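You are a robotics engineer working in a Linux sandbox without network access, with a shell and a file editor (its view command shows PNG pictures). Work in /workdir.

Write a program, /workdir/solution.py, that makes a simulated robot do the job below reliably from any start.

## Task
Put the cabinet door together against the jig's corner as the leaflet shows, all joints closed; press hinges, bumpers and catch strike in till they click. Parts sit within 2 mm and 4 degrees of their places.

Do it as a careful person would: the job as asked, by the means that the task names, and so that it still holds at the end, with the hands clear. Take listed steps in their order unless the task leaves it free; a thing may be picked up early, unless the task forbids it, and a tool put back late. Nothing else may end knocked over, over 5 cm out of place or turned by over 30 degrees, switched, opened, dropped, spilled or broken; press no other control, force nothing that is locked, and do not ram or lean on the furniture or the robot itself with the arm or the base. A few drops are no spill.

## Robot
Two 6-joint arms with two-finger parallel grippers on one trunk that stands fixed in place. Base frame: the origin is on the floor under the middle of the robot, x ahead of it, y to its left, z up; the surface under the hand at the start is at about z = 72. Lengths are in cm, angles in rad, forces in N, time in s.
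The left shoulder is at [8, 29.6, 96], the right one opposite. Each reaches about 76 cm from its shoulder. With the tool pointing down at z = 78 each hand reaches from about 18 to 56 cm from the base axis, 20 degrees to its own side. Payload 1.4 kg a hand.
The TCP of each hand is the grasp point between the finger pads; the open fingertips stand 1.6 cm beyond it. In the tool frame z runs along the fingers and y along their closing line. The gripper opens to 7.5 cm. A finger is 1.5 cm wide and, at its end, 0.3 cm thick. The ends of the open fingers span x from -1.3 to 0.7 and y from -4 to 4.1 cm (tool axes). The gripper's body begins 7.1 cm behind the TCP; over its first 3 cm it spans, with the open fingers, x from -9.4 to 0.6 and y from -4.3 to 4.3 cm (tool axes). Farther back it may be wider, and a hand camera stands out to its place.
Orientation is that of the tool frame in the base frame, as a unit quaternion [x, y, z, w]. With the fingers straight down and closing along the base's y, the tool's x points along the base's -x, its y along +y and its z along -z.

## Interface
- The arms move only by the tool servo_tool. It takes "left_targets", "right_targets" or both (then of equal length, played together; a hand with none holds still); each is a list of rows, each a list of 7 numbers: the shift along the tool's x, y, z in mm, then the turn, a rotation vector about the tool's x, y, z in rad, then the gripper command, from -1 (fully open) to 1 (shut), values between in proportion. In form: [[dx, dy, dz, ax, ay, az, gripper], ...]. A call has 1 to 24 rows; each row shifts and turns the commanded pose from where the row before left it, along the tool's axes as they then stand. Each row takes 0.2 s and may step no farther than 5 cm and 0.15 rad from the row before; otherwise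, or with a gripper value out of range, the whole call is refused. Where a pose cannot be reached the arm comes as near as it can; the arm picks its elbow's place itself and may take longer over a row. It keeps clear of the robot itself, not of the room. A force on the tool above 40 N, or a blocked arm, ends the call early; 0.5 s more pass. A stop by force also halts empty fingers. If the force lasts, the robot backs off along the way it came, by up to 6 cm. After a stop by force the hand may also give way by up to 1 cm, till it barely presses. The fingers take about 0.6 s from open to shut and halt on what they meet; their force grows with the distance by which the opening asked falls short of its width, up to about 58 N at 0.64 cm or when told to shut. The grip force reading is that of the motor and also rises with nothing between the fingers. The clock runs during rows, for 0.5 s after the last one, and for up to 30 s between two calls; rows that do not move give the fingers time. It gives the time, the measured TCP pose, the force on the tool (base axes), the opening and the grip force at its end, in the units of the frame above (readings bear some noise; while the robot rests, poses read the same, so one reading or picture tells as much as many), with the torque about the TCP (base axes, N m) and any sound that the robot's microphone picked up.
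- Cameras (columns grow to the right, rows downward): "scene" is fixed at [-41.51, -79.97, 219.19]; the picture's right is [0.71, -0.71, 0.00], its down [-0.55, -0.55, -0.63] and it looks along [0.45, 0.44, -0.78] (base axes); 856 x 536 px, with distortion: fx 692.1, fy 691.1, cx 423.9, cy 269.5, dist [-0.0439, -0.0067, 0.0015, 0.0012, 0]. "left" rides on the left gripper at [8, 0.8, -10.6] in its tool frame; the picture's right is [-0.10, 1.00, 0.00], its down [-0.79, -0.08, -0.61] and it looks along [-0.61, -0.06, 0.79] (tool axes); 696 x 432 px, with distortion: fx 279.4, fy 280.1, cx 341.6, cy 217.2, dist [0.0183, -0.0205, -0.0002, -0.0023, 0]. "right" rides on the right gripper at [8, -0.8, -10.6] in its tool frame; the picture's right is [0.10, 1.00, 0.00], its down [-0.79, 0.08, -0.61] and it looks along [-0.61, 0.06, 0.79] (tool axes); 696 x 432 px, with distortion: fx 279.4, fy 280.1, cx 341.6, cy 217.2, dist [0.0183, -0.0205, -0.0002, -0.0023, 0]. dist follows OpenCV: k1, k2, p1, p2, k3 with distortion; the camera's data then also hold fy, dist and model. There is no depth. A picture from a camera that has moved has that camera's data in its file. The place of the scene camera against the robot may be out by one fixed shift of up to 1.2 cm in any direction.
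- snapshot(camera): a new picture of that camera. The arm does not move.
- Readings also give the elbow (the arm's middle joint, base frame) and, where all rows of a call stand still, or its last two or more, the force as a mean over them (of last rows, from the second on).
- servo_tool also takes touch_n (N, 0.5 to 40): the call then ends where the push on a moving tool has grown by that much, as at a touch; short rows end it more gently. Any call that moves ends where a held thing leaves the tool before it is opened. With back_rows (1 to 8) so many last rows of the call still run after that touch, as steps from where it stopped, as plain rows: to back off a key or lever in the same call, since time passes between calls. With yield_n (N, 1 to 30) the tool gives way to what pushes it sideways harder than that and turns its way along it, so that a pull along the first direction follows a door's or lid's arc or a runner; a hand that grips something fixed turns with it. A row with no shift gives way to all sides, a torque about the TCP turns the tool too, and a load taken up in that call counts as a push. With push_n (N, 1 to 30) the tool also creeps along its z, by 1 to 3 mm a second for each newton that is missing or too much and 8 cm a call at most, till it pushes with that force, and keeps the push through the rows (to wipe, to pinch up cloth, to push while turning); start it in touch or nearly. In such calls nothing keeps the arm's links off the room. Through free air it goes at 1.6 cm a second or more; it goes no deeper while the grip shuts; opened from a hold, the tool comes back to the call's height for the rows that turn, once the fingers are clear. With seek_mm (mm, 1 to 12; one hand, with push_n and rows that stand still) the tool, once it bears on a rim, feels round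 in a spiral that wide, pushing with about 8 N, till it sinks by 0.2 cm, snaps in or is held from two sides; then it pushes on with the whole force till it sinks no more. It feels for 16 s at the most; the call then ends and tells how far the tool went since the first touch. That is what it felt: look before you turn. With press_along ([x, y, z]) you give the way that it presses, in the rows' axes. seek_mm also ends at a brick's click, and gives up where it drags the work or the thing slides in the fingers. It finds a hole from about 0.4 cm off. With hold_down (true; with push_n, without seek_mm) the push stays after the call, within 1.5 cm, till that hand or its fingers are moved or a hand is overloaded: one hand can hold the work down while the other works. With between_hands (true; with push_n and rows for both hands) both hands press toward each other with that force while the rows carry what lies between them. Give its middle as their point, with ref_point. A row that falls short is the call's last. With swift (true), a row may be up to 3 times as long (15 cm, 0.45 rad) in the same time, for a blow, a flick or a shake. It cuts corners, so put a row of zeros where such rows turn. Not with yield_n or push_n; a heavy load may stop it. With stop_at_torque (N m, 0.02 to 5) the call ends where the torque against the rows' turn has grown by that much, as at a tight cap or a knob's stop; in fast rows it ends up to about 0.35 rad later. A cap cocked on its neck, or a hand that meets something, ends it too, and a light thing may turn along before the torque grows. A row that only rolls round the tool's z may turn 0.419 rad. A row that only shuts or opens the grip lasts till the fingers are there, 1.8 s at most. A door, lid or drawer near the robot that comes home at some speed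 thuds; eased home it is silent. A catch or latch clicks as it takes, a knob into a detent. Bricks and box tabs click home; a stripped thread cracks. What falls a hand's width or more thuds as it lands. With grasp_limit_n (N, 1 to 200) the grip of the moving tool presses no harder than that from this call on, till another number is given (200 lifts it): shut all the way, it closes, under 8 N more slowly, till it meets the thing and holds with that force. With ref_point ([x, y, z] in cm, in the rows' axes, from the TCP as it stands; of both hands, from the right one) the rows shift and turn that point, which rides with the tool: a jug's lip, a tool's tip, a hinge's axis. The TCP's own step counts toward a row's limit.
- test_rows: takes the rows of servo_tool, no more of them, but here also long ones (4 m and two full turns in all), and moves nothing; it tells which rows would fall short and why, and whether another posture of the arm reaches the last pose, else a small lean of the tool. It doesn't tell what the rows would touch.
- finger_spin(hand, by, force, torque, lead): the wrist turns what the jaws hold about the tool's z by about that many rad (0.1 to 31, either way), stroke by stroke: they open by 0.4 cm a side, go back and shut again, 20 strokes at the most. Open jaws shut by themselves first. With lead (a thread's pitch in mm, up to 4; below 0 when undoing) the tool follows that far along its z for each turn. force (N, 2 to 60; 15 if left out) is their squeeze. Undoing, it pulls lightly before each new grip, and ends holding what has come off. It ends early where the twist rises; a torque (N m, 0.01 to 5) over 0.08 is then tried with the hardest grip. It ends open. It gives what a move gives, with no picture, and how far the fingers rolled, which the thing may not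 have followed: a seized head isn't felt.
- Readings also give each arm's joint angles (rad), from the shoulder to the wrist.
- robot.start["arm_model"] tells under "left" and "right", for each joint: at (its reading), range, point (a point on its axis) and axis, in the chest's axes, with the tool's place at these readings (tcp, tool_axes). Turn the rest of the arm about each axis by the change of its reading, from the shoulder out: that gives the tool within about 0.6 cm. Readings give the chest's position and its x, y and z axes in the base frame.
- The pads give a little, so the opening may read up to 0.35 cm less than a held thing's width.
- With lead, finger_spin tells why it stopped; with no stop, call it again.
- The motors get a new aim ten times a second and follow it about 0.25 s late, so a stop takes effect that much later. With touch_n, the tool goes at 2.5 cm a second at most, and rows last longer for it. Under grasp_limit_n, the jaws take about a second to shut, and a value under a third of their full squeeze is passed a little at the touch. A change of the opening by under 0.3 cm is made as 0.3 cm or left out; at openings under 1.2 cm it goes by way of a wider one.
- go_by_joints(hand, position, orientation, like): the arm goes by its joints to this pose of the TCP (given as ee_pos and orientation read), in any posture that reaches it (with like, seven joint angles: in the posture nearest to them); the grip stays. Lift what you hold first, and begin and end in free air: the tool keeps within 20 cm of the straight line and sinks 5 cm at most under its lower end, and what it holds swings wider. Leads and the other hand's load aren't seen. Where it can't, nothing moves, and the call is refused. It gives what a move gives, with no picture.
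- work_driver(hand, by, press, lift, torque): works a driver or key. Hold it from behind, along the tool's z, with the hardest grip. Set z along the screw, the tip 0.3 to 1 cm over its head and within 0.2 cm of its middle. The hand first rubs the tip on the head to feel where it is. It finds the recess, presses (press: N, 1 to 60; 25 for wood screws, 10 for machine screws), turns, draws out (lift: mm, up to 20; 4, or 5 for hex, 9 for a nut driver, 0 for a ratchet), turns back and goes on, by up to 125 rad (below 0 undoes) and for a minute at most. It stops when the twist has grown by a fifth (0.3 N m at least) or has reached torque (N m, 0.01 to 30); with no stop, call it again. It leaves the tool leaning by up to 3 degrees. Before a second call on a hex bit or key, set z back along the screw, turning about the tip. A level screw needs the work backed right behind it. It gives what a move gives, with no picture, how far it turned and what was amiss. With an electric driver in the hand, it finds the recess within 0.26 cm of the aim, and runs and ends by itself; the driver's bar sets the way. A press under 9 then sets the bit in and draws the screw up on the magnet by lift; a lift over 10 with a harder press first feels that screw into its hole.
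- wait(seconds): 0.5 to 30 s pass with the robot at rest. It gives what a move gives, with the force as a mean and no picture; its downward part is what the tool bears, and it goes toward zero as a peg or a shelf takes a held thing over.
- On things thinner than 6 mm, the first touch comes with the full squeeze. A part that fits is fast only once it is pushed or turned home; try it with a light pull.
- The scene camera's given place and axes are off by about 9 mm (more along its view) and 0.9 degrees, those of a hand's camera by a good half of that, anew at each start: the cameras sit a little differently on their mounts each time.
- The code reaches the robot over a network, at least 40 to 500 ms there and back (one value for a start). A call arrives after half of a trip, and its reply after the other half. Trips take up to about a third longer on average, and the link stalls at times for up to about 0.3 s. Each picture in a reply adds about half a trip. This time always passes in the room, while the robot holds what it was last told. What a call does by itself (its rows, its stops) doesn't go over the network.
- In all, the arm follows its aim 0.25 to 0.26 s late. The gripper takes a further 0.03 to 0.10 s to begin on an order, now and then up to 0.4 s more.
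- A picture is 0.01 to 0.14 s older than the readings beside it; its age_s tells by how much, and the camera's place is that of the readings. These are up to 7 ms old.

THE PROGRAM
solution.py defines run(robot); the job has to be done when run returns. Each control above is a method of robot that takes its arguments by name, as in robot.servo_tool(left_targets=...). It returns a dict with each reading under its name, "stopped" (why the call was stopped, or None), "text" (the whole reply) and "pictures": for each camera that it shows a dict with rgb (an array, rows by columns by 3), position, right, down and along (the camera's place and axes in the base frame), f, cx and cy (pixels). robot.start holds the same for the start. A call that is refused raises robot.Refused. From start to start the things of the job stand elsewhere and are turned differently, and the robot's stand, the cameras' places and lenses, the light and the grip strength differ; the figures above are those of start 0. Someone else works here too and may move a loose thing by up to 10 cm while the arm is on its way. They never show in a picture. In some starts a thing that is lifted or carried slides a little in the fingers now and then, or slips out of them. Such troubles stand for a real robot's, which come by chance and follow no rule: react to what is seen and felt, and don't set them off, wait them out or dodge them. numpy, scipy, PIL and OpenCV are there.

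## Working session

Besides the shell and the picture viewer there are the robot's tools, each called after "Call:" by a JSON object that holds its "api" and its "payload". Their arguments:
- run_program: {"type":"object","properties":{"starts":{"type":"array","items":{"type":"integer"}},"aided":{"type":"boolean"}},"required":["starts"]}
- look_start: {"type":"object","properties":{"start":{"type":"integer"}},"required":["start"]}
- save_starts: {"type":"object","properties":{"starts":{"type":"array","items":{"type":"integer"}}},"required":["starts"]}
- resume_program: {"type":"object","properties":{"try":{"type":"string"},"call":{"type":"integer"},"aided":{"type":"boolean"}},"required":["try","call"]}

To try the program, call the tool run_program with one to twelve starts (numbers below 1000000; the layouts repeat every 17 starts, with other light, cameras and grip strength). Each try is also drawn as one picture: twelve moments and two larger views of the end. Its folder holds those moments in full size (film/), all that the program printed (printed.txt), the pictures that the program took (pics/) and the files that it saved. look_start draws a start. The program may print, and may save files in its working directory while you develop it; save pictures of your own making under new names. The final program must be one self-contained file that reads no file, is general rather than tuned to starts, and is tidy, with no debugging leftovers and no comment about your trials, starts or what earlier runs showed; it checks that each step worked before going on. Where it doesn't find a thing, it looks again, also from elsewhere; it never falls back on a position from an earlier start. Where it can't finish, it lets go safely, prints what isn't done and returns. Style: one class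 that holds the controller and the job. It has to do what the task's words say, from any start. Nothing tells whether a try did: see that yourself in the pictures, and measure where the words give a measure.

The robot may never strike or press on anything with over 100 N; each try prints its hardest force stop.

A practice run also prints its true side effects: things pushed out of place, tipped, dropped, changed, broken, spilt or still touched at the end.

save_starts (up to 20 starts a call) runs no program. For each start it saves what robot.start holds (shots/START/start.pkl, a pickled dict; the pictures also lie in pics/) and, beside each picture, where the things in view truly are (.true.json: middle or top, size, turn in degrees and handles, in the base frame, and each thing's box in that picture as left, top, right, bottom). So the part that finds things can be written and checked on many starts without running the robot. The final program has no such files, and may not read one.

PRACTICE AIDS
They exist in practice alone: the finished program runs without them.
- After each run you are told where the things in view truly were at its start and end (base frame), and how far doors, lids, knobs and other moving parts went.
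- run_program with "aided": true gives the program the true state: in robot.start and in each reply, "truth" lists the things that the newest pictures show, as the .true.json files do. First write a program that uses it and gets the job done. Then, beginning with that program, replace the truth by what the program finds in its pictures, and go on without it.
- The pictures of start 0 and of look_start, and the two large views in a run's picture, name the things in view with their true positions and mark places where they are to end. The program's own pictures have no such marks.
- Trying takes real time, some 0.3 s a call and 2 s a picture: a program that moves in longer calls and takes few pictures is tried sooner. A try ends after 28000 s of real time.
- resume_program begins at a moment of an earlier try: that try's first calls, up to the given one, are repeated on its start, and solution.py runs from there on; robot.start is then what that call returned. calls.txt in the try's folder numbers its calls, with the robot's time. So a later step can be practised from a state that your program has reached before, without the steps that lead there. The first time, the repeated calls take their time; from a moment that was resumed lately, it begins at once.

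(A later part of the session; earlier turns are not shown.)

```bash
cd /workdir; cat dev/src/30_find* dev/src/40_plan*
```

```text
# ---------------------------------------------------------------- finding parts

CELL, MAP_LOW, MAP_HIGH = 0.125, np.array([-40, -90]), np.array([30, 50])


def under(relief, points):
    """What a map of the bench holds under these points."""
    cells = np.clip(np.round((points[..., :2] - MAP_LOW) / CELL).astype(int), 0, np.array(relief.shape[:2]) - 1)
    return relief[cells[..., 0], cells[..., 1]]


def overhead(views, colour, points):
    """The likeness to a material at these points, as a mean over the views; the nearer ones count more."""
    total, weights = np.zeros((2, *points.shape[:-1]), np.float32)
    for view in views:
        spots, seen = project(view, points)
        weight = 1 / ((points[seen] - np.float32(view.pose[:3, 3])) ** 2).sum(1)
        total[seen] += weight * likeness(sample(view.tones, spots[seen]), colour)
        weights[seen] += weight
    return total / (weights + 1e-5)


def footprint(image, low, cell, pieces, value=1):
    """Fills in the plan of convex pieces on a map that begins at low."""
    for piece in pieces:
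        outline = cv2.convexHull(np.round((piece[:, 1::-1] - low[::-1]) / cell * 16).astype(np.int32))
        cv2.fillConvexPoly(image, outline, value, shift=4)
    return image


def placed(kind, frame):
    return [apply(frame, piece) for piece in kind.pieces]


def standing_out(likely, plan):
    """For each place of the plan on the map, how much likelier its inside is than a band round it."""
    band = cv2.dilate(plan, np.ones((3, 3)), iterations=4) - plan
    return cv2.matchTemplate(likely, plan / plan.sum() - band / band.sum(), cv2.TM_CCORR)


def lying(kind, count):
    """The ways that a part can lie with its middle over the origin, at so many headings."""
    frames = []
    for rest in kind.rests:
        upright_and_round = len(kind.turns) > 2 and abs(rest[2, 2]) > 0.9
        centred = pose(-apply(rest, [kind.middle])[0] * (X + Y)) @ rest
        frames += list(turned(Z, np.linspace(0, 360, 1 if upright_and_round else count, False)) @ centred)
    return np.array(frames)


def proposals(kind, views, low, high, ground, count):
    """Rough poses on the ground, the best first, at which the kind's plan stands out from its surroundings."""
    radius = length(kind.points - kind.middle).max()
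    cell = np.clip(radius / 25, 0.15, 0.3)
    size = int(radius / cell) + 8
    points = plane(low - size * cell, high + size * cell, cell, 0)
    points[..., 2] = under(ground, points)
    height = 2 * kind.half[2] if kind.rims is not None else min(np.ptp(kind.points[:, 0]) / 2, 1.3)
    likely = overhead(views, kind.colour, points + np.float32(height * Z))
    likely[points[..., 2] > 3.5] = 0
    points = points[size:-size, size:-size]
    frames = lying(kind, int(8 * radius) + 4)
    best, which = np.full(points.shape[:2], -1.0), np.zeros(points.shape[:2], int)
    for index, frame in enumerate(frames):
        pieces = placed(kind, frame)[:1 if kind.rims is not None else None]
        plan = footprint(np.zeros((2 * size + 1,) * 2, np.float32), np.full(2, -size * cell), cell, pieces)
        score = standing_out(likely, plan)
        which[score > best] = index
        best = np.maximum(best, score)
    found = []
    for _ in range(count):
        at = np.unravel_index(best.argmax(), best.shape)
        found.append(pose(points[at]) @ frames[which[at]])
        best[length(points - points[at]) < max(2, np.ptp(kind.points[:, :2], axis=0).min())] = -1
    return found


def best_views(views, kind, frame, count=4):
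    """The views that show the most of a part, and the largest."""
    def worth(view):
        return project(view, apply(frame, kind.points))[1].mean() ** 2 / length(view.pose[:3, 3] - frame[:3, 3])

    return sorted(views, key=worth, reverse=True)[:count]


def masked(view, pieces):
    """The view with these convex pieces left out of what it shows clearly."""
    back = inv(view.pose)
    local = [piece for piece in (apply(back, piece) for piece in pieces) if piece[:, 2].max() > 1]
    return SimpleNamespace(**{**vars(view), "clear": paint(view.clear.copy(), view, local, 0, margin=2)})


def zoomed(view, spot, cell, size):
    """The part of a view round a spot, so many pixels either way, at about so many cm a pixel."""
    scale = length(view.pose[:3, 3] - spot) / view.lens[0, 0] / cell
    corner = size - scale * pixels(view, apply(inv(view.pose), [spot]))[0]
    warp = np.array([[scale, 0, corner[0]], [0, scale, corner[1]], [0, 0, 1]])
    tones, clear = (cv2.warpAffine(image, warp[:2], (2 * size + 1,) * 2) for image in (view.tones, view.clear))
    return SimpleNamespace(pose=view.pose, lens=warp @ view.lens, distortion=view.distortion, tones=tones, clear=clear)


def overlaps(kind, frames, shifts, views):
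    """For each pose and each shift of it, from 0 to 1: how nearly the outline covers a patch of its material and no more."""
    spot = apply(frames[0], [kind.middle])[0]
    cell = max(0.09, length(kind.points - kind.middle).max() / 22)
    size, spare = 40, int(1.5 * length(shifts).max() / cell) + 2
    total, weights = np.zeros((2, len(frames), len(shifts)))
    for view in views:
        patch = zoomed(view, spot, cell, size + spare)
        clear = patch.clear.astype(np.float32)
        likely = likeness(patch.tones, kind.colour) * clear
        at = pixels(patch, apply(inv(view.pose), spot + shifts)) - size
        for i, frame in enumerate(frames):
            inside = paint(np.zeros_like(clear), patch, placed(kind, inv(view.pose) @ frame), 1)[spare:-spare, spare:-spare]
            band = cv2.dilate(inside, np.ones((3, 3)), iterations=5) - inside
            hit, stray, seen = (cv2.matchTemplate(image, part, cv2.TM_CCORR) / (inside.sum() + 1)
                                for image, part in ((likely, inside), (likely, band), (clear, inside)))
            ratio = hit / (stray + 0.8 * seen + 0.2)
            total[i] += sample(seen * (ratio + cv2.dilate(ratio, np.ones((3, 3)))) / 2, at)
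            weights[i] += sample(seen, at)
    return total / np.maximum(weights, 0.5)


def likely_poses(kind, views, guess, reach):
    """The few poses near a guess in which a piece of hardware best matches the pictures, however it lies."""
    middle = apply(guess, [kind.middle])[0]
    spot = np.r_[middle[:2], apply(guess, kind.points)[:, 2].min()]
    frames, steps = pose(spot) @ lying(kind, 30 if kind is HINGE else 16), np.linspace(-reach, reach, 25)
    shifts = grid(steps, steps, [0])
    scores = overlaps(kind, frames, shifts, best_views(views, kind, guess, 3))
    return [pose(shifts[scores[i].argmax()]) @ frames[i] for i in np.argsort(-scores.max(1))[:4]]


def marks_seen(kind, frame, views):
    """From 0 to 1, how much darker the board's holes and groove look than the wood beside them."""
    spots, steps, normals = np.moveaxis(kind.marks, 1, 0)
    darker = [0.15]
    for view in views:
        facing = (unit(apply(inv(frame), [view.pose[:3, 3]]) - spots) * normals).sum(1) > 0.35
        pixel, seen = project(view, apply(frame, [spots, spots + steps, spots - steps]))
        dark, *beside = sample(view.tones, pixel)[..., 0] + 1.0
        darker += list((1 - dark / np.mean(beside, 0))[facing & seen.all(0)])
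    return np.mean(np.clip(darker, 0, 0.4)) / 0.4


def find_jig(views):
    """The jig's pose in the frame of the views, by its dark plate."""
    best, middle = (-1, None), pose([13.25, 15.25, 0])
    for level in (71.8, 72.6, 73.4):
        points = plane([5, -45], [80, 60], 0.3, level)
        likely = np.pad(overhead(views, PLATE, points), 80)
        for frame in turned(Z, np.arange(-30, 31, 2)) @ middle:
            plan, low = np.zeros((161, 161), np.float32), np.full(2, -24)
            footprint(plan, low, 0.3, [apply(frame, box((-26.5, 0), (-30.5, 0), (0, 0)))])
            score = standing_out(likely, footprint(plan, low, 0.3, apply(frame, STRIPS), 0))
            if score.max() > best[0]:
                best = score.max(), pose(points.reshape(-1, 3)[score.argmax()]) @ frame
    return best_fit(JIG, pose(grid(*[[-0.4, 0.4]] * 3)) @ best[1], views, loose(1, 0.6, 0, 2), 0.8)


def find_wall(views):
    """The x at which the bench ends."""
    points = plane([5, -62], [40, 30], 0.25, BENCH)
    return points[(np.percentile(overhead(views, TABLE, points), 85, axis=1) > 0.5).sum(), 0, 0]


def wall_pieces(wall):
    return [grid([wall], [y, y + 10], [BENCH, 10, 30]) for y in range(-120, 70, 10)]


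def woodwork(views, things):
    """A height map of the low wooden fixtures on the bench, such as the rack that the planks lie on."""
    wood = np.uint8(overhead(views, WOOD, plane(MAP_LOW, MAP_HIGH, CELL, 0.3)) > 0.6)
    known = footprint(np.zeros_like(wood), MAP_LOW, CELL, [piece for thing in things for piece in placed(thing.kind, thing.pose)])
    wood = cv2.morphologyEx(wood & 1 - cv2.dilate(known, np.ones((13, 13))), cv2.MORPH_OPEN, np.ones((6, 6)))
    heights = np.where(wood, 0.3, BENCH).astype(np.float32)
    racked = [apply(thing.pose, 1.1 * PLANK.points) for thing in things if thing.kind is PLANK]
    return np.maximum(heights, footprint(np.full_like(heights, BENCH), MAP_LOW, CELL, racked, BENCH + 0.1))


def clutter(views, things, wall):
    """A height map of whatever dark or metal stands on the bench: what no two pictures see past."""
    points = plane(MAP_LOW, MAP_HIGH, 2 * CELL, BENCH)
    inside = (points[..., 0] > -28) & (points[..., 0] < wall - 0.8) & (points[..., 1] < 30)
    white = [piece for thing in things if thing.kind.colour == WHITE for piece in placed(thing.kind, thing.pose)]
    verdicts = []
    for view in views:
        solid = np.maximum(likeness(view.tones, METAL), likeness(view.tones, RUBBER)) > 0.4
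        verdicts.append(np.where(solid, masked(view, white + wall_pieces(wall)).clear, 2 * view.clear))
    heights = np.full(inside.shape, BENCH, np.float32)
    for level in np.arange(0.2, 12, 0.5):
        column = np.float32(points[inside] * [1, 1, 0] + level * Z)
        votes = np.array([sample(verdict, project(view, column)[0], cv2.INTER_NEAREST) * project(view, column)[1]
                          for view, verdict in zip(views, verdicts)])
        solid, free = (votes == 1).sum(0), (votes == 2).sum(0)
        inside[inside] = (solid >= 2) & (free < np.maximum(2, solid / 3))
        heights[inside] = level + 0.5
    heights[inside] = 30
    heights[points[..., 0] > wall] = 60
    return heights.repeat(2, 0).repeat(2, 1)


def freedom_of(kind):
    """How a part's pose may differ from the way that it was taken to lie."""
    if kind.rims is None:
        return loose(0.6, 0.3, 5, 10) if kind is HINGE else loose(0.5, 0.1, 0, 15)
    return loose(0.6, 0.4, 8, 3) if kind is PLANK else loose(0.6, 0, 0, 4)


def viewing_distance(kind):
    return 18 + length(kind.points).max() / 2


def fitted(kind, guess, views, plain, freedom, reach):
    """The pose fitted from a guess, with its score: about 1 for the real thing, below 0.5 for none.

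    The plain views are the same ones without what looks like the part's material but is something else.
    """
    count = 3 if kind.rims is None else 6
    frame, score = fit_edges(kind, guess, best_views(views, kind, guess, count), freedom, reach)
    if kind.rims is None:
        score = 1.45 * score ** 0.3 * overlaps(kind, [frame], np.zeros((1, 3)), best_views(plain, kind, guess, count)).item() ** 1.5
    return frame, score


def judged(kind, guess, views, plain):
    """As fitted, but it also counts whether a board's marks are there and whether hardware lies as it mostly does."""
    frame, score = fitted(kind, guess, views, plain, freedom_of(kind), 0.5 if kind.rims is None else 0.8)
    if kind.rims is not None and len(kind.marks):
        score *= 0.55 + 0.55 * marks_seen(kind, frame, best_views(views, kind, frame, 6))
    elif kind in (BUMPER, STRIKE) and abs(frame[2, 2] - kind.rests[0, 2, 2]) > 0.5:
        score *= 0.86
    return frame, score


def exposed(thing, relief):
    """The thing's kind without those rims that lie against or under something else."""
    if thing.kind.rims is None:
        return thing.kind
    points = apply(thing.pose, thing.kind.rims[:, 0])
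    return SimpleNamespace(**{**vars(thing.kind), "rims": thing.kind.rims[points[:, 2] > under(relief, points)[:, 2] + 0.1]})
# ---------------------------------------------------------------- room to move

RADII = np.array([0, 0.125, 0.25, 0.5, 1, 2], np.float32)
ATTITUDES = aimed(0, 0, 0, *grid(np.arange(-180, 180, 15), np.arange(-45, 61, 15), np.arange(-45, 46, 15)).T)


def raise_map(heights, thing):
    """Raises a height map to the thing's upper faces."""
    for piece, faces in zip(placed(thing.kind, thing.pose), thing.kind.faces):
        first, last = (np.clip((ends[:2] - MAP_LOW) / CELL + 1, 0, heights.shape).astype(int)
                       for ends in (piece.min(0) - CELL, piece.max(0)))
        patch = heights[first[0]:last[0], first[1]:last[1]]
        faces = faces @ inv(thing.pose)
        slopes = np.where(faces[:, 2] < 0, np.minimum(faces[:, 2], -1e-3), np.maximum(faces[:, 2], 1e-3))
        places = MAP_LOW + CELL * grid(*map(np.arange, first, last))
        levels = -(places @ faces[:, :2].T + faces[:, 3] - 0.02) / slopes
        top, bottom = levels[:, slopes > 0].min(1), levels[:, slopes < 0].max(1)
        np.maximum(patch, np.where(top >= bottom, top - 0.02, BENCH).reshape(patch.shape), out=patch, casting="unsafe")


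def grown(heights):
    """The height map with everything on it made wider by each of RADII."""
    discs = [cv2.getStructuringElement(cv2.MORPH_ELLIPSE, (2 * round(radius / CELL) + 1,) * 2) for radius in RADII]
    return np.stack([cv2.dilate(heights, disc) for disc in discs], -1)


def gaps(relief, points):
    """How far points are from what the map shows. Height counts double, as it is the better known."""
    return np.minimum(RADII, 2 * (points[..., 2:].astype(np.float32) - under(relief, points))).max(-1)


def gripper_points(opening):
    """Points on the gripper and its wrist, and how many times more room than the fingertips each of them wants."""
    levels = [1.6, 1.25, 0.9, 0.3, -0.4, -1, -1.6, -2.4, -3.5, -4.7, -6]
    sections = np.column_stack([np.interp(levels, FINGER[::-1, 0], column[::-1]) for column in FINGER.T])
    points = np.concatenate([
        *finger_points(opening, sections, np.linspace(0, 1, 4)),
        grid(np.linspace(-9.4, 0.6, 5), np.linspace(-4.3, 4.3, 5), [-7.1]), box((-9.4, 0.6), (-4.3, 4.3), (-10.1, -10)),
        box((6.5, 9.8), (-2.2, 2.2), (-13, -9.3)), lathe([(4.5, -14), (4.5, -19)], WRIST[0], sides=8)])
    return points, np.interp(points[:, 2], [-7, 0], [4, 1])


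def room(arm, relief, tools, opening, load=None):
    """The room round the gripper at these poses, by its tightest point; below zero if the arm cannot get there."""
    points, wants = gripper_points(opening)
    if load is not None:
        points, wants = np.concatenate([points, load]), np.r_[wants, np.full(len(load), 2)]
    flat, points = tools.reshape(-1, 4, 4).astype(np.float32), points.astype(np.float32)
    result, reached = np.full(len(flat), -1.0), np.flatnonzero(flat[:, 2, 2] < 0.2)
    reached = reached[(gaps(relief, apply(flat[reached], points[::23])) > -2).all(1)]
    joints = joints_for(arm, flat[reached])
    reached, joints = reached[slack(joints) > 0.04], joints[slack(joints) > 0.04]
    for first in range(0, len(reached), 500):
        batch = slice(first, first + 500)
        body = off_body(apply(forward(arm.hand, joints[batch])[:, -1], points[wants > 3.9])).min(1)
        body = np.minimum(body, off_body(apply(inv(base_of(arm)) @ flat[reached[batch]], points[wants < 3.9][::5])).min(1))
        result[reached[batch]] = np.minimum((gaps(relief, apply(flat[reached[batch]], points)) / wants).min(1), body / 2)
    return result.reshape(tools.shape[:-2])


def strain(arm, tools):
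    """A cost for postures near the joints' limits, across the trunk or at full stretch."""
    joints = joints_for(arm, tools)
    return 0.1 / np.maximum(slack(joints), 0.01) + 5 * (np.maximum(joints[..., 0] - 0.8, 0) + np.maximum(0.9 - joints[..., 2], 0))


def awkwardness(arm, relief, tools, opening, hover=2.5):
    """The cost of working at these poses, coming straight down to them; infinite where that cannot be done."""
    clear = room(arm, relief, tools, opening)
    costs, fine = np.full(clear.shape, np.inf), clear > 0.1
    reached = slack(joints_for(arm, pose(hover * Z) @ tools[fine])) > 0.03
    costs[fine] = np.where(reached, 0.5 / clear[fine] + strain(arm, tools[fine]), np.inf)
    return costs


def route(arm, relief, goal, load):
    """The lowest way through free air to the goal, as poses to go to in turn."""
    def clearance(stops):
        path = np.concatenate([between(arm, *pair, np.linspace(0, 1, 25)) for pair in zip(stops, stops[1:])])
        ends = np.minimum(length(path[:, :3, 3] - stops[0][:3, 3]), length(path[:, :3, 3] - goal[:3, 3]))
        return (room(arm, relief, path, arm.opening, load) - np.minimum(0.45, 0.2 * ends - 0.3)).min()

    ways = [[arm.tool, goal]]
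    for back, up in sorted(grid([0, 3, 7, 12], [0, 2, 4, 7, 11, 16]).tolist(), key=sum)[1:]:
        level = min(arm.tool[2, 3], goal[2, 3]) + up
        ways.append([arm.tool, *(pose([-back, 0, max(level - end[2, 3], 0)]) @ end for end in (arm.tool, goal)), goal])
    return next((way for way in ways if clearance(way) >= 0), None) or max(ways, key=clearance)


# ---------------------------------------------------------------- grasps

def lowest(tools, opening=0):
    """How far the fingers reach down from the TCP."""
    return (finger_points(opening).reshape(-1, 3) @ np.swapaxes(tools[..., :3, :3], -1, -2))[..., 2].min(-1)


def board_grasps(kind, pitches):
    """Tool poses in a board's frame with the fingers on its long sides, what each costs, and the width between them."""
    depths, spans = ([0.7], [0, 1.5, 3, 8.4]) if kind is PLANK else ([0.62, 1.4], np.array([0, 0.15, 0.3]) * kind.half.max())
    flip, pitch, depth, shift = grid([0, 180], pitches, depths, np.unique([spans, np.negative(spans)])).T
    tools = aimed(0, 0, 0, flip, pitch)
    tools[:, 0, 3] = shift - apply(tools, [[-0.15, 0, 1.3]])[:, 0, 0]
    tools[:, 2, 3] = kind.half[2] - depth - lowest(tools)
    costs = np.abs(shift) / 3 + (pitch / 30) ** 2 / depth + 1 / depth
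    return turned(Z, 0 if kind is RAIL else 90) @ tools, costs, 2 * kind.half[:2].min()


def arm_grasps(pitches):
    """The same for the sides of a hinge's arm."""
    flip, pitch, height, depth = grid([0, 180], pitches, [3.2, 4.4, 5.4], [0.6, 1.1]).T
    tools = pose(0.6 * X + np.outer(height, Z)) @ aimed(0, 0, 0, flip, pitch) @ pose(np.outer(depth - 1.6, Z) + 0.2 * X)
    return tools, np.abs(height - 4.2) / 2 + 1 / depth, 1.7


def under_pads(tools, points):
    """How far inside the fingers' outline these points lie, seen along the closing line."""
    x, _, z = np.moveaxis(apply(inv(tools), points), -1, 0)
    return np.min([1.6 - z, FINGER_FRONT - x, x - np.interp(z, FINGER[::-1, 0], FINGER[::-1, 1])], 0)


def end_on(middle, headings, depths, shifts):
    """Tool poses that close along a part's axis. They come from these headings, to these depths past the axis."""
    heading, flip, depth, shift = grid(headings, [0, 180], depths, shifts).T
    return (pose(middle * Z) @ turned(Z, heading) @ turned(Y, -90) @ turned(Z, 90 + flip)
            @ pose(np.outer(depth - 1.6, Z) + np.outer(shift + 0.2, X)))


def cup_grasps(headings):
    """Grasps across the rim of a hinge's cup and the pin next to it, clear of the foot of the arm."""
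    tools = end_on(-0.55, headings, np.arange(-0.9, 0.7, 0.25), np.arange(-2.25, 2.3, 0.25))
    rim_cover = under_pads(tools, lathe([(1.45, 0)], sides=48)).max(1)
    pin_cover = under_pads(tools, [[-0.95, -2.35, 0], [-0.95, 2.35, 0]]).max(1)
    foot = -under_pads(tools, grid([0.27, 0.6, 0.95], [-0.64, 0, 0.64], [0])).max(1)
    margin = np.minimum(foot, np.maximum(rim_cover, pin_cover + 0.15) + 0.5 * np.clip(np.minimum(rim_cover, pin_cover), -0.2, 0.3))
    return tools[margin > 0.35], 2 / margin[margin > 0.35], 1.25


def head_grasps(kind, pitches):
    """The same for the round head of a bumper or the strike; the more of its side the pads cover, the better."""
    radius, height = kind.pieces[0][16, ::2]
    flip, pitch, depth, shift = grid([0, 180], pitches, [0.15, 0.3, 0.5], [-0.25, 0, 0.25]).T
    tools = pose(height / 2 * Z) @ aimed(0, 0, 0, flip, pitch) @ pose(np.outer(depth - 1.6, Z) + np.outer(shift + 0.16, X))
    cover = np.clip(0.5 + under_pads(tools, np.linspace(0, height, 9)[:, None] * Z) / 0.5, 0, 1).mean(1)
    return tools[cover > 0.55], 8 * (1 - cover[cover > 0.55]), 2 * radius


def grasps_of(kind, spacing):
    """All grasps for a kind of thing, at pitches so many degrees apart, with their costs and widths."""
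    pitches = np.arange(-165, 166, spacing)
    if kind.rims is not None:
        families = [board_grasps(kind, pitches[np.abs(pitches - 5) < 52])]
    elif kind is HINGE:
        families = [arm_grasps(pitches), cup_grasps(pitches[np.abs(pitches) < 53])]
    else:
        families = [head_grasps(kind, pitches[np.abs(pitches) < 143])] + [(end_on(0.1, [0, 180], [0.2], [0]), np.full(4, 4), 2)] * (kind is BUMPER)
    return [np.concatenate(part) for part in zip(*((tools, costs, np.full(len(tools), width)) for tools, costs, width in families))]


def outline(kind):
    """Points all round a thing, close enough together to check its room by."""
    if kind.rims is None:
        return kind.points[::3]
    counts = np.ceil(kind.half[:2] * 1.5).astype(int) + 1
    bottom = grid(*(np.linspace(-half, half, count) for half, count in zip(kind.half, counts)), [-kind.half[2]])
    return np.concatenate([kind.points, bottom[(np.abs(bottom[:, :2]) > kind.half[:2] - 0.01).any(1)]])
```

```bash
cd /workdir; cat dev/src/50_class*
```

```text
# ---------------------------------------------------------------- the job

# Where the left hand looks from at first (x, y, z, yaw, pitch, lean); the right one does the same 50 cm to the right.
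SURVEY = np.array([[30, 50, 86, 15, -8, 0], [45, 50, 87, 0, 25, 0], [40, 44, 86, -50, 10, 0], [30, 36, 92, -10, -20, 25],
                   [45, 28, 90, 0, 15, 0], [42, 20, 86, 40, 35, 0], [46, 12, 88, -15, 20, -20], [32, 12, 87, -65, -10, 0],
                   [28, 22, 88, 0, -22, 0], [36, 30, 88, 65, -5, 0], [40, 38, 86, -15, 42, -15]])
SWEEP = np.array([[-15, 20, 0], [8, 20, 0], [-13, -14, 0], [8, -38, 0], [10, -54, 0], [-2, -56, 0], [-15, -54, 0]])
RAY = unit(np.array([-8, 0, 11.6]))  # in the tool's axes, the line of sight to the fingertips
SIGHT = np.array([-0.33, 0, 0.944])  # in the tool's axes, the line of sight that passes just under the fingertips
BENCH_LOW, BENCH_HIGH = np.array([-28, -67]), np.array([20, 31])


class DoorJob:
    def __init__(self, robot):
        self.robot, self.clicks = robot, 0
        self.arms = self.left, self.right = [SimpleNamespace(
            hand=hand, state=np.r_[JOINT_ERRORS.ravel(), np.zeros(12)], mount=drawn_mount(hand), bench=None, joints=None,
            drift=np.zeros(6), lead=np.zeros(6), trim=np.zeros(6), force=np.zeros(3), point=FINGERTIP, asked=FULL_OPENING,
            held=None, grasp=None, parked=False)
            for hand in HANDS]
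        self.read(robot.start)
        for arm in self.arms:
            arm.command = arm.reading
        self.things, self.clutter = [], None

    # ------------------------------------------------------------ controller

    def read(self, reply):
        """Takes in a reply. The joints' readings are coarser than the tool's, so they are worked out from that."""
        for arm in self.arms:
            hand = arm.hand
            reading = pose(reply[f"{hand}_ee_pos"], Rotation.from_quat(reply[f"{hand}_orientation"]).as_rotvec())
            by_joints = forward(hand, np.delete(reply[f"{hand}_joint angles"], 2))[-1]
            arm.reading = nudged(reading, twist_between(reading, by_joints) * np.repeat([0, 0.5], 3))
            joints = inverse(hand, arm.reading)
            if arm.joints is not None:
                arm.drift = np.clip(arm.drift + (joints - arm.joints) / 0.004, -1, 1)
            arm.joints, arm.terms = joints, error_terms(arm, joints, arm.force)
            arm.tool = true_frames(hand, arm.state, joints, arm.terms)[-1]
            arm.opening = reply[f"{hand}_opening"]
            if arm.held:
                arm.held.pose = arm.tool @ inv(arm.grasp)
        self.reply = reply
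        heard = reply.get("text", "").partition("heard:")[2].partition("\n")[0]
        self.clicks += "snap" in heard or "click" in heard
        for line in reply.get("text", "").split("\n"):
            if any(word in line for word in ("sound", "click", "thud", "heard")):
                self.note("HEARD", line, [k for k in reply if "sound" in k])

    def play(self, *moves, **options):
        """Plays paths of commanded poses, given as (arm, path); true if nothing stopped them."""
        rows = {}
        for arm, path in moves:
            steps = inv(np.concatenate([[arm.command], path[:-1]])) @ path
            grip = np.full(len(path), 1 - 2 * arm.asked / FULL_OPENING)
            rows[f"{arm.hand}_targets"] = np.column_stack([10 * steps[:, :3, 3], rotvec(steps), grip]).tolist()
        for first in range(0, len(path), 24):
            self.read(self.robot.servo_tool(**{key: part[first:first + 24] for key, part in rows.items()}, **options))
            stopped = self.reply["stopped"] or "out of reach" in self.reply["text"]
            if stopped:
                self.note("STOPPED", self.reply["stopped"], [l for l in self.reply["text"].split("\n") if "reach" in l])
                break
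        for arm, path in moves:
            arm.command = path[-1]
            if stopped:
                self.anchor(arm)
        return not stopped

    def anchor(self, arm):
        """Makes the commanded pose known again after a call that was cut short, by setting it to where the tool is."""
        arm.command, arm.lead, arm.force = arm.reading, np.zeros(6), np.zeros(3)
        try:
            self.read(self.robot.go_by_joints(
                hand=arm.hand, position=arm.reading[:3, 3].tolist(), like=list(self.reply[f"{arm.hand}_joint angles"]),
                orientation=Rotation.from_matrix(arm.reading[:3, :3]).as_quat().tolist()))
        except self.robot.Refused:
            arm.trim = np.zeros(6)

    def commands(self, arm, path, force):
        """What to command so that the tool truly follows a path and comes to exert a force: the joints are soft."""
        joints, forces = joints_for(arm, path), np.linspace(arm.force, force, len(path))
        joints -= (error_terms(arm, joints, forces)[:, 1:] * arm.state[6:18].reshape(2, 6)).sum(1)
        give = bearing(arm, forward(arm.hand, joints), forces) / STIFFNESS
        for step, target in zip(np.diff(joints, axis=0), joints[1:]):
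            arm.lead = np.clip(arm.lead + 3 * step, -FRICTION, FRICTION)
            target += arm.lead + arm.trim
        arm.force = np.array(force, float)
        return forward(arm.hand, np.clip(joints + give, *LIMITS + [[0.01], [-0.01]])[1:])[:, -1]

    def move(self, *ways, pace=4.0, force=(0, 0, 0), **options):
        """Moves each arm through its true poses, given as (arm, pose, ...), at so many cm a row; true unless stopped."""
        paths = [[arm.tool] for arm, *_ in ways]
        for leg in range(1, len(ways[0])):
            for count in itertools.count(1 + int(length((force - ways[0][0].force) * [1, 1, 0.25]))):
                parts = [between(way[0], path[-1], way[leg], eased(count)) for way, path in zip(ways, paths)]
                steps = np.concatenate([inv(part[:-1]) @ part[1:] for part in parts])
                swings = np.concatenate([np.diff(joints_for(way[0], part)[:, :4], axis=0) for way, part in zip(ways, parts)])
                turn = max(length(rotvec(steps)).max(), np.abs(swings).max())
                if length(steps[:, :3, 3]).max() <= pace and turn <= min(0.12, pace / 15) or count > 70:
                    break
            for path, part in zip(paths, parts):
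                path.extend(part[1:])
        moves = [(way[0], self.commands(way[0], np.array(path), force)) for way, path in zip(ways, paths)]
        moves = [(arm, np.concatenate([path, path[[-1, -1]]])) for arm, path in moves]
        for arm, _ in moves:
            arm.parked = False
        return self.play(*((arm, reachable_steps(arm.command, path)) for arm, path in moves), **options)

    def settle(self, arm, goal, tolerance=0.12):
        """Corrects a free arm till its tool is at the goal; returns how far off it stays."""
        for _ in range(6):
            error = twist_between(arm.tool, goal)
            if length(error * np.repeat([1, 4], 3)) < tolerance or length(error[:3]) > 1.5:
                break
            arm.trim = np.clip(arm.trim + 0.55 * (joints_for(arm, goal) - joints_for(arm, arm.tool)), -0.04, 0.04)
            self.move((arm, goal))
        return length(arm.tool[:3, 3] - goal[:3, 3])

    def set_fingers(self, opening, *arms, **options):
        for arm in arms:
            arm.asked = float(np.clip(opening, 0, FULL_OPENING))
        self.play(*((arm, np.array([arm.command] * 3)) for arm in arms), **options)

    def rest(self, arm):
        for _ in range(4):
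            before = arm.reading
            self.read(self.robot.wait(seconds=0.5))
            if length(before[:3, 3] - arm.reading[:3, 3]) < 0.1:
                break
            self.note("restless", length(before[:3, 3] - arm.reading[:3, 3]))

    def snapshot(self, arm):
        """A view from a hand's camera, once the arm has come to rest."""
        self.rest(arm)
        picture = self.robot.snapshot(camera=arm.hand)["pictures"][arm.hand]
        lens = np.array([[picture["f"], 0, picture["cx"] - 0.5], [0, picture["fy"], picture["cy"] - 0.5], [0, 0, 1]])
        view = SimpleNamespace(hand=arm.hand, rgb=picture["rgb"], lens=lens, distortion=np.array(picture["dist"], float),
                               joints=arm.joints, terms=arm.terms, opening=arm.opening, pose=arm.tool @ arm.mount)
        view.clear = clear_of_gripper(view, arm.mount)
        if arm.bench is not None:
            view.tones = toned(view.rgb, arm.bench)
        return view

    # ------------------------------------------------------------ calibration and survey

    def calibrate(self):
        """Finds each camera's mount, each arm's errors, and the jig, whose frame is the world from here on."""
        self.move((self.left, aimed(40, 40, 104, 0, 68)), (self.right, aimed(40, -25, 104, 0, 68)))
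        fingers, views = ({hand: [] for hand in HANDS} for _ in range(2))
        for next_opening in (4, 0):
            for arm in self.arms:
                fingers[arm.hand].append(self.snapshot(arm))
            self.set_fingers(next_opening, *self.arms)
        for arm in self.arms:
            arm.state[18:24] = mount_from_fingers(arm.hand, fingers[arm.hand])[0]
            arm.mount = nudged(drawn_mount(arm.hand), arm.state[18:24])
        for stand in SURVEY:
            self.move((self.left, aimed(*stand)), (self.right, aimed(*stand - [0, 50, 0, 0, 0, 0])))
            for arm in self.arms:
                views[arm.hand].append(self.snapshot(arm))
        for arm in self.arms:
            own = arm.views = views[arm.hand]
            arm.prior, arm.information = calibration(own, arm.state[18:24], 73)
            for view, camera in zip(own, modelled_cameras(own, arm.prior)[0]):
                view.pose = camera
            side = 25 * HANDS[arm.hand]
            arm.bench = bench_tone(own, plane([25, side - 30], [62, side + 30], 0.7, 72))
            for view in own:
                view.tones = toned(view.rgb, arm.bench)
            jig, share = find_jig(own)
            if share < 0.5:
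                raise RuntimeError("the jig isn't seen")
            arm.prior[24:30] = np.r_[inv(jig)[:3, 3], rotvec(inv(jig))]
            arm.information[24:30, 24:30] = np.diag(np.repeat([1, 0.015], 3) ** -2)
            self.register(arm, [(JIG, np.eye(4), np.zeros((0, 6)))])

    def register(self, arm, things):
        state = registration(arm.views, arm.prior, arm.information, things)
        arm.state, arm.mount = state[:30], nudged(drawn_mount(arm.hand), state[18:24])
        self.read(self.reply)
```

```bash
cd /workdir; sed -n 1,260p dev/src/60_handle.py
```

```text
    def survey(self):
        """Finds all parts and whatever is in the way, and lets the boards improve the calibration."""
        views = self.left.views + self.right.views
        leaflet = best_fit(LEAFLET, pose(grid([2], [-13, -11.5, -10], [BENCH])), views, loose(0.3, 0, 0, 1), 1)[0]
        self.things, self.wall = [thing_at(JIG, np.eye(4)), thing_at(LEAFLET, leaflet)], find_wall(views)
        self.clutter = np.full(np.round((MAP_HIGH - MAP_LOW) / CELL).astype(int), BENCH, np.float32)
        for kind in (*BOARDS, BLOCK):
            frame, score = self.spot(kind, views, BENCH_LOW, BENCH_HIGH, 3)[0]
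            if score > 0.4:
                self.things.append(thing_at(kind, frame))
        for arm in self.arms:
            near = [thing for thing in self.things[2:] if (thing.pose[1, 3] > 0) == (arm is self.left)]
            self.register(arm, [(JIG, np.eye(4), np.zeros((0, 6)))] + [
                (thing.kind, thing.pose, freedom_of(thing.kind)) for thing in near])
        self.clutter = clutter(views, self.things, self.wall)
        views += self.sweep()
        for kind in (*BOARDS, *HARDWARE):
            if len(self.all(kind)) < (*BOARDS, *HARDWARE).count(kind):
                self.things.append(self.find(kind, views, BENCH_LOW, BENCH_HIGH) or self.search(kind))
                self.unclutter(self.things[-1])
        self.clutter = np.maximum(self.clutter, woodwork(views, self.things))

    def others(self, *without):
        return [thing for thing in self.things if not any(thing is other for other in without)]

    def all(self, kind):
        return [thing for thing in self.things if thing.kind is kind]

    def unclutter(self, thing):
        """Forgets the clutter round a thing, as it was the thing itself."""
        near = footprint(np.zeros(self.clutter.shape, np.uint8), MAP_LOW, CELL, [apply(thing.pose, thing.kind.points)])
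        near = cv2.distanceTransform(1 - near, cv2.DIST_L2, 3) * CELL < (3 if thing.kind is HINGE else 2)
        self.clutter[near & (self.clutter < apply(thing.pose, thing.kind.points)[:, 2].max() + 2.2)] = BENCH

    def sweep(self, distance=27):
        """Pictures of the whole bench from above."""
        return [view for spot in SWEEP for view in self.look(spot + np.zeros(3), distance)]

    def plain(self, kind, views, *without):
        """The views without the known things that could be taken for one of this kind."""
        alike = [thing for thing in self.others(*without) if thing.kind.colour in LOOK_ALIKE[kind.colour]]
        pieces = [piece for thing in alike for piece in placed(thing.kind, thing.pose)]
        pieces += FENCES if kind.colour == WOOD else wall_pieces(self.wall) if kind.colour != RUBBER else []
        return [masked(view, pieces) for view in views]

    def spot(self, kind, views, low, high, count):
        """Poses within these bounds at which the views seem to show a new thing of this kind, with their scores, the best first."""
        plain, fits = self.plain(kind, views), []
        ground = self.heights(self.things[:2] if kind.rims is not None else [thing for thing in self.things if thing.kind.rims is not None])
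        if kind is not HINGE:
            ground = np.where(self.clutter > 3.5, self.clutter, np.maximum(ground, 0.2 if kind is PLANK else BENCH))
        for guess in proposals(kind, plain, low, high, ground, count):
            if kind.rims is None:
                guesses = likely_poses(kind, plain, guess, 2.5 if kind is HINGE else 1)
            else:
                guesses = guess @ turned(Z, [0, 180][:2 // len(kind.turns)])
            fits.append(max((judged(kind, guess, views, plain) for guess in guesses), key=lambda fit: fit[1]))
        return sorted(fits, key=lambda fit: -fit[1])

    def find(self, kind, views, low, high):
        """A new thing of this kind within these bounds, or None. What the views leave in doubt gets a closer look."""
        best, least = None, 0.55
        for frame, score in self.spot(kind, views, low, high, 4):
            self.note("find", kind.name, round(score, 2), frame[:3, 3], frame[:3, 2])
            if 0.3 < score < 0.66 and least < 0.6:
                middle = apply(frame, [kind.middle])[0]
                frame, score = self.spot(kind, self.look(middle, viewing_distance(kind), 2), middle[:2] - 3, middle[:2] + 3, 1)[0]
                self.note(" close", round(score, 2), frame[:3, 3], frame[:3, 2])
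            if score > least:
                best, least = thing_at(kind, frame), score
        return best

    def search(self, kind):
        for distance in (32, 24):
            thing = self.find(kind, self.sweep(distance), BENCH_LOW, BENCH_HIGH)
            if thing:
                return thing
        raise RuntimeError(f"no {kind.name} is seen")

    def find_again(self, thing):
        """Looks for a thing round where it was last, then all over the bench."""
        middle = apply(thing.pose, [thing.kind.middle])[0] * [1, 1, 0] + Z
        views = self.look(middle, viewing_distance(thing.kind) + 2, 2)
        others = self.things = self.others(thing)
        try:
            low, high = np.maximum(middle[:2] - 13, BENCH_LOW), np.minimum(middle[:2] + 13, BENCH_HIGH)
            thing.pose = (self.find(thing.kind, views, low, high) or self.search(thing.kind)).pose
        finally:
            self.things = [*others, thing]

    # ------------------------------------------------------------ moving about and looking

    def heights(self, things):
        heights = np.full_like(self.clutter, BENCH)
        for thing in things:
            raise_map(heights, thing)
        return heights

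    def relief(self, *without):
        """The height map of the bench, as grown() gives it, without these things and those in the hands."""
        return grown(np.maximum(self.clutter, self.heights(self.others(*without, self.left.held, self.right.held))))

    def travel(self, arm, goal):
        """Takes a hand through free air to a pose, with the other one out of its way."""
        other = self.right if arm is self.left else self.left
        if not other.parked:
            side = HANDS[other.hand]
            self.go(other, base_of(other) @ aimed(26, 50 * side, 92, 35 * side))
            other.parked = True
        self.go(arm, goal)

    def go(self, arm, goal):
        load = apply(inv(arm.grasp), outline(arm.held.kind)) if arm.held else None
        arm.trim = arm.trim / 2
        if not self.move((arm, *route(arm, self.relief(), goal, load)[1:]), pace=2.5 if arm.held else 4):
            raise RuntimeError(f"the {arm.hand} hand was {self.reply['stopped']}")

    def look(self, point, distance, count=1):
        """Pictures of a point from about this distance, from as steeply above as can be, each from another side."""
        relief, views = self.relief(), []
        attitudes, distances = np.tile(ATTITUDES, (2, 1, 1)), np.repeat([distance, distance + 7], len(ATTITUDES))
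        stands = pose(point) @ attitudes @ pose(-np.array([8, 0, -10.6]) - np.outer(distances, SIGHT))
        sights = apply(attitudes, [SIGHT])[:, 0]
        rays_back = point + 0.5 * Z - sights[:, None] * np.arange(1, 12)[:, None]
        costs = 8 * (1 + sights[:, 2]) + distances / 3 + 3 * (under(relief, rays_back)[..., 0] > rays_back[..., 2]).any(1)
        costs = np.where(stands[:, 2, 3] > 6, costs, np.inf)
        costs = costs + [np.where(room(arm, relief, stands, arm.opening) > 0.45, strain(arm, stands), np.inf) for arm in self.arms]
        for _ in range(count):
            effort = [np.abs(joints_for(arm, stands) - arm.joints).max(1) / 2 + arm.parked for arm in self.arms]
            side, best = np.unravel_index((costs + effort).argmin(), costs.shape)
            if np.isinf(costs[side, best]):
                break
            self.travel(self.arms[side], stands[best])
            views.append(self.snapshot(self.arms[side]))
            costs += 6 * np.exp(-(length(sights - sights[best]) / 0.5) ** 2)
        return views

    def refit(self, thing, views, freedom, reach=0.6):
        """The pose near a thing's own that new pictures show it at, or None if it isn't there."""
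        kind = exposed(thing, self.relief(thing))
        if kind.rims is not None:
            hardware = [piece for other in self.things if other.kind.rims is None for piece in placed(other.kind, other.pose)]
            views = [masked(view, hardware) for view in views]
        frame, score = fitted(kind, thing.pose, views, self.plain(kind, views, thing), freedom, reach)
        self.note("  fit", thing.kind.name, round(score, 2), twist_between(thing.pose, frame), frame[:3, 3])
        return frame if score > 0.45 else None

    def confirm(self, thing, views, freedom=None, reach=0.6):
        """Updates a thing's pose from new pictures; true if it is there."""
        if freedom is None:
            freedom = loose(0.6, 0, 0, 4 if thing.kind.rims is not None else 10 * (abs(thing.pose[2, 2]) < 0.9 or thing.kind is HINGE))
        frame = self.refit(thing, views, freedom, reach)
        if frame is not None:
            shift_to(thing, frame)
        return frame is not None

    def note(self, *words):
        print(f"[{self.reply['time']:.0f}]", *words)

    # ------------------------------------------------------------ carrying

    def stages(self, thing, relief):
        """Poses at which the thing could be put down for a new grip: on flat, free places that both hands reach."""
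        radius = length(thing.kind.points[:, :2]).max()
        frames = turned(Z, np.arange(0, 360, 30))[:, None] @ thing.kind.rests
        places = grid(np.arange(-24, 0, 2.5), np.arange(-55, 26, 2.5), [0])
        places[:, 2] = under(relief, places)[:, 0]
        flat = np.isclose(places[:, 2], BENCH, atol=0.01) | np.isclose(places[:, 2], 0, atol=0.01)
        places = places[flat & (under(relief, places)[:, 5] < places[:, 2] + 0.7)]
        poses = (pose(places)[:, None, None] @ frames).reshape(len(places), -1, 4, 4)
        ground = under(relief, apply(poses, outline(thing.kind))) - places[:, 2, None, None, None]
        fits = (ground[..., 3].max(-1) < 0.05) & (ground[..., 0].min(-1) > -0.05) & (apply(poses, thing.kind.points)[..., 0].min(-1) > -29)
        chosen, worth = [], fits.mean(1) - 0.01 * length(places - [-16, -18, 0])
        for _ in range(6):
            best = worth.argmax()
            chosen.append(poses[best][fits[best]])
            worth[length(places - places[best]) < max(9, radius)] = -9
        return np.concatenate(chosen)

    def plan(self, thing, goals, penalties, skews=(0,), spacing=7.5):
        """The first step of the cheapest way to one of the goals: the hand, its grasp and opening, and where to let go.

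        A thing that is taken askew, by one of these angles about the vertical, is only laid down again.
        """
        kind, (grasps, costs, widths) = thing.kind, grasps_of(thing.kind, spacing)
        relief, around = self.relief(thing), self.relief()
        turns, blind = kind.turns, 6 if kind is HINGE else 14
        goals, penalties = (goals[:, None] @ turns).reshape(-1, 4, 4), np.repeat(penalties, len(turns))

        def holding(frames, relief, spare, blindness=0):
            tools = frames[:, None] @ grasps
            efforts = np.full((2, *tools.shape[:2]), np.inf)
            for (arm, effort), width in itertools.product(zip(self.arms, efforts), np.unique(widths)):
                level = (widths == width) & (np.abs(tools[..., 2, 1]) < 0.3)
                effort[level] = awkwardness(arm, relief, tools[level], min(width + spare, FULL_OPENING))
            return efforts + blindness * (kind.rims is None) * (1 + tools[..., 2, :3] @ RAY) ** 2

        def taking(skew):
            pivot = pose(apply(thing.pose, [4.4 * Z if kind is HINGE else kind.middle])[0])
            starts = pivot @ turned(Z, skew) @ inv(pivot) @ thing.pose @ turns
            spares = np.array([0.6, 1.1, 1.9]) + abs(skew) * length(kind.points).max() ** 0.5 / 42
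            extra = 30 * (starts[:, None] @ grasps)[..., 2, 1] ** 2 + abs(skew) / 8 + costs
            extra = np.where(np.isinf(holding(starts, relief, 0)) | (widths < 1.3) & (skew != 0), np.inf, extra)
            return np.stack([holding(starts, around, spare, blind) + extra for spare in spares], 1), starts, spares, skew

        takes, starts, spares, skew = min(map(taking, skews), key=lambda way: way[0].min())
        first = takes.min((1, 2))
        if np.isinf(first.min()):
            return None
        stops, remaining, holds = goals, penalties, holding(goals, relief, 0.35, 4)
        if kind.rims is None:
            holds += (12 if kind is HINGE else 24) * (1 + (goals[:, None] @ grasps)[..., 2, 2])
        if skew or (first[:, None] + holds + remaining[:, None]).min() > 17:
            stages = self.stages(thing, relief)
            between_holds = holding(stages, relief, 1.1, 1)
            stops, holds = np.concatenate([goals, stages]), np.concatenate([holds, between_holds], 1)
            retakes = between_holds + blind * (kind.rims is None) * (1 + (stages[:, None] @ grasps)[..., 2, :3] @ RAY) ** 2 + costs + 8
            remaining = np.r_[penalties, np.full(len(stages), np.inf)]
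            for _ in range(3):
                remaining[len(goals):] = (retakes + (holds + remaining[:, None]).min(1)[:, None]).min((0, 2))
        if skew:
            remaining[(np.arange(len(stops)) < len(goals)) | (np.abs(stops[:, 2, 2] - thing.pose[2, 2]) > 0.3)] = np.inf
        total = first[:, None] + holds + remaining[:, None]
        side, stop, grasp = np.unravel_index(total.argmin(), total.shape)
        spare, start = np.unravel_index(takes[side, :, :, grasp].argmin(), takes.shape[1:3])
        self.note("plan", kind.name, self.arms[side].hand[0], "%.1f = %.1f+%.1f+%.1f+%.1f" % (total.min(), first[side, grasp] - costs[grasp], costs[grasp], holds[side, stop, grasp], remaining[stop]), "GOAL" if stop < len(goals) else "stage", stops[stop][:3, 3].round(1), stops[stop][2, 2].round(1),
                  "z", (starts[start] @ grasps[grasp])[:3, 2].round(2), (stops[stop] @ grasps[grasp])[:3, 2].round(2), "cam", (starts[start] @ grasps[grasp])[2, 0].round(1), (stops[stop] @ grasps[grasp])[2, 0].round(1), "w", widths[grasp], spares[spare].round(1), "SKEW %d" % skew if skew else "")
        if np.isinf(total.min()):
            return None
        return SimpleNamespace(arm=self.arms[side], take=inv(thing.pose) @ starts[start] @ grasps[grasp], grasp=grasps[grasp],
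                               width=widths[grasp], opening=widths[grasp] + spares[spare], askew=skew != 0,
                               release=stops[stop], last=stop < len(goals))

    def descend(self, arm, goal, height):
        """Brings the tool straight down to the goal, correcting it at this height; returns how far off it stays."""
        self.move((arm, pose(height * Z) @ goal), pace=1)
        self.settle(arm, pose(height * Z) @ goal)
        self.move((arm, goal), pace=0.4)
        return length(arm.tool[:3, 3] - goal[:3, 3])

    def hover(self, arm, tool, height):
        """The pose this high over another, or as high as the arm gets."""
        poses = pose(np.linspace(height, 2, 8)[:, None] * Z) @ tool
        return poses[np.argmax(slack(joints_for(arm, poses)) > 0.04)]

    def touch(self, arm, tool):
        """Lowers the tool till it bears lightly on what it should meet at this pose; returns how much higher that is."""
        self.descend(arm, pose(-0.6 * Z) @ tool, 1.3)
        if arm.tool[2, 3] < tool[2, 3] - 0.35:
            self.move((arm, pose(-1.1 * Z) @ tool), pace=0.4)
        return arm.tool[2, 3] - tool[2, 3]

    def relax(self, arm):
        """Takes the force off the tool where it is."""
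        arm.lead = np.zeros(6)
        self.move((arm, arm.tool))

    def lift(self, arm, height):
        self.move((arm, self.hover(arm, arm.tool, height)), pace=1)
```

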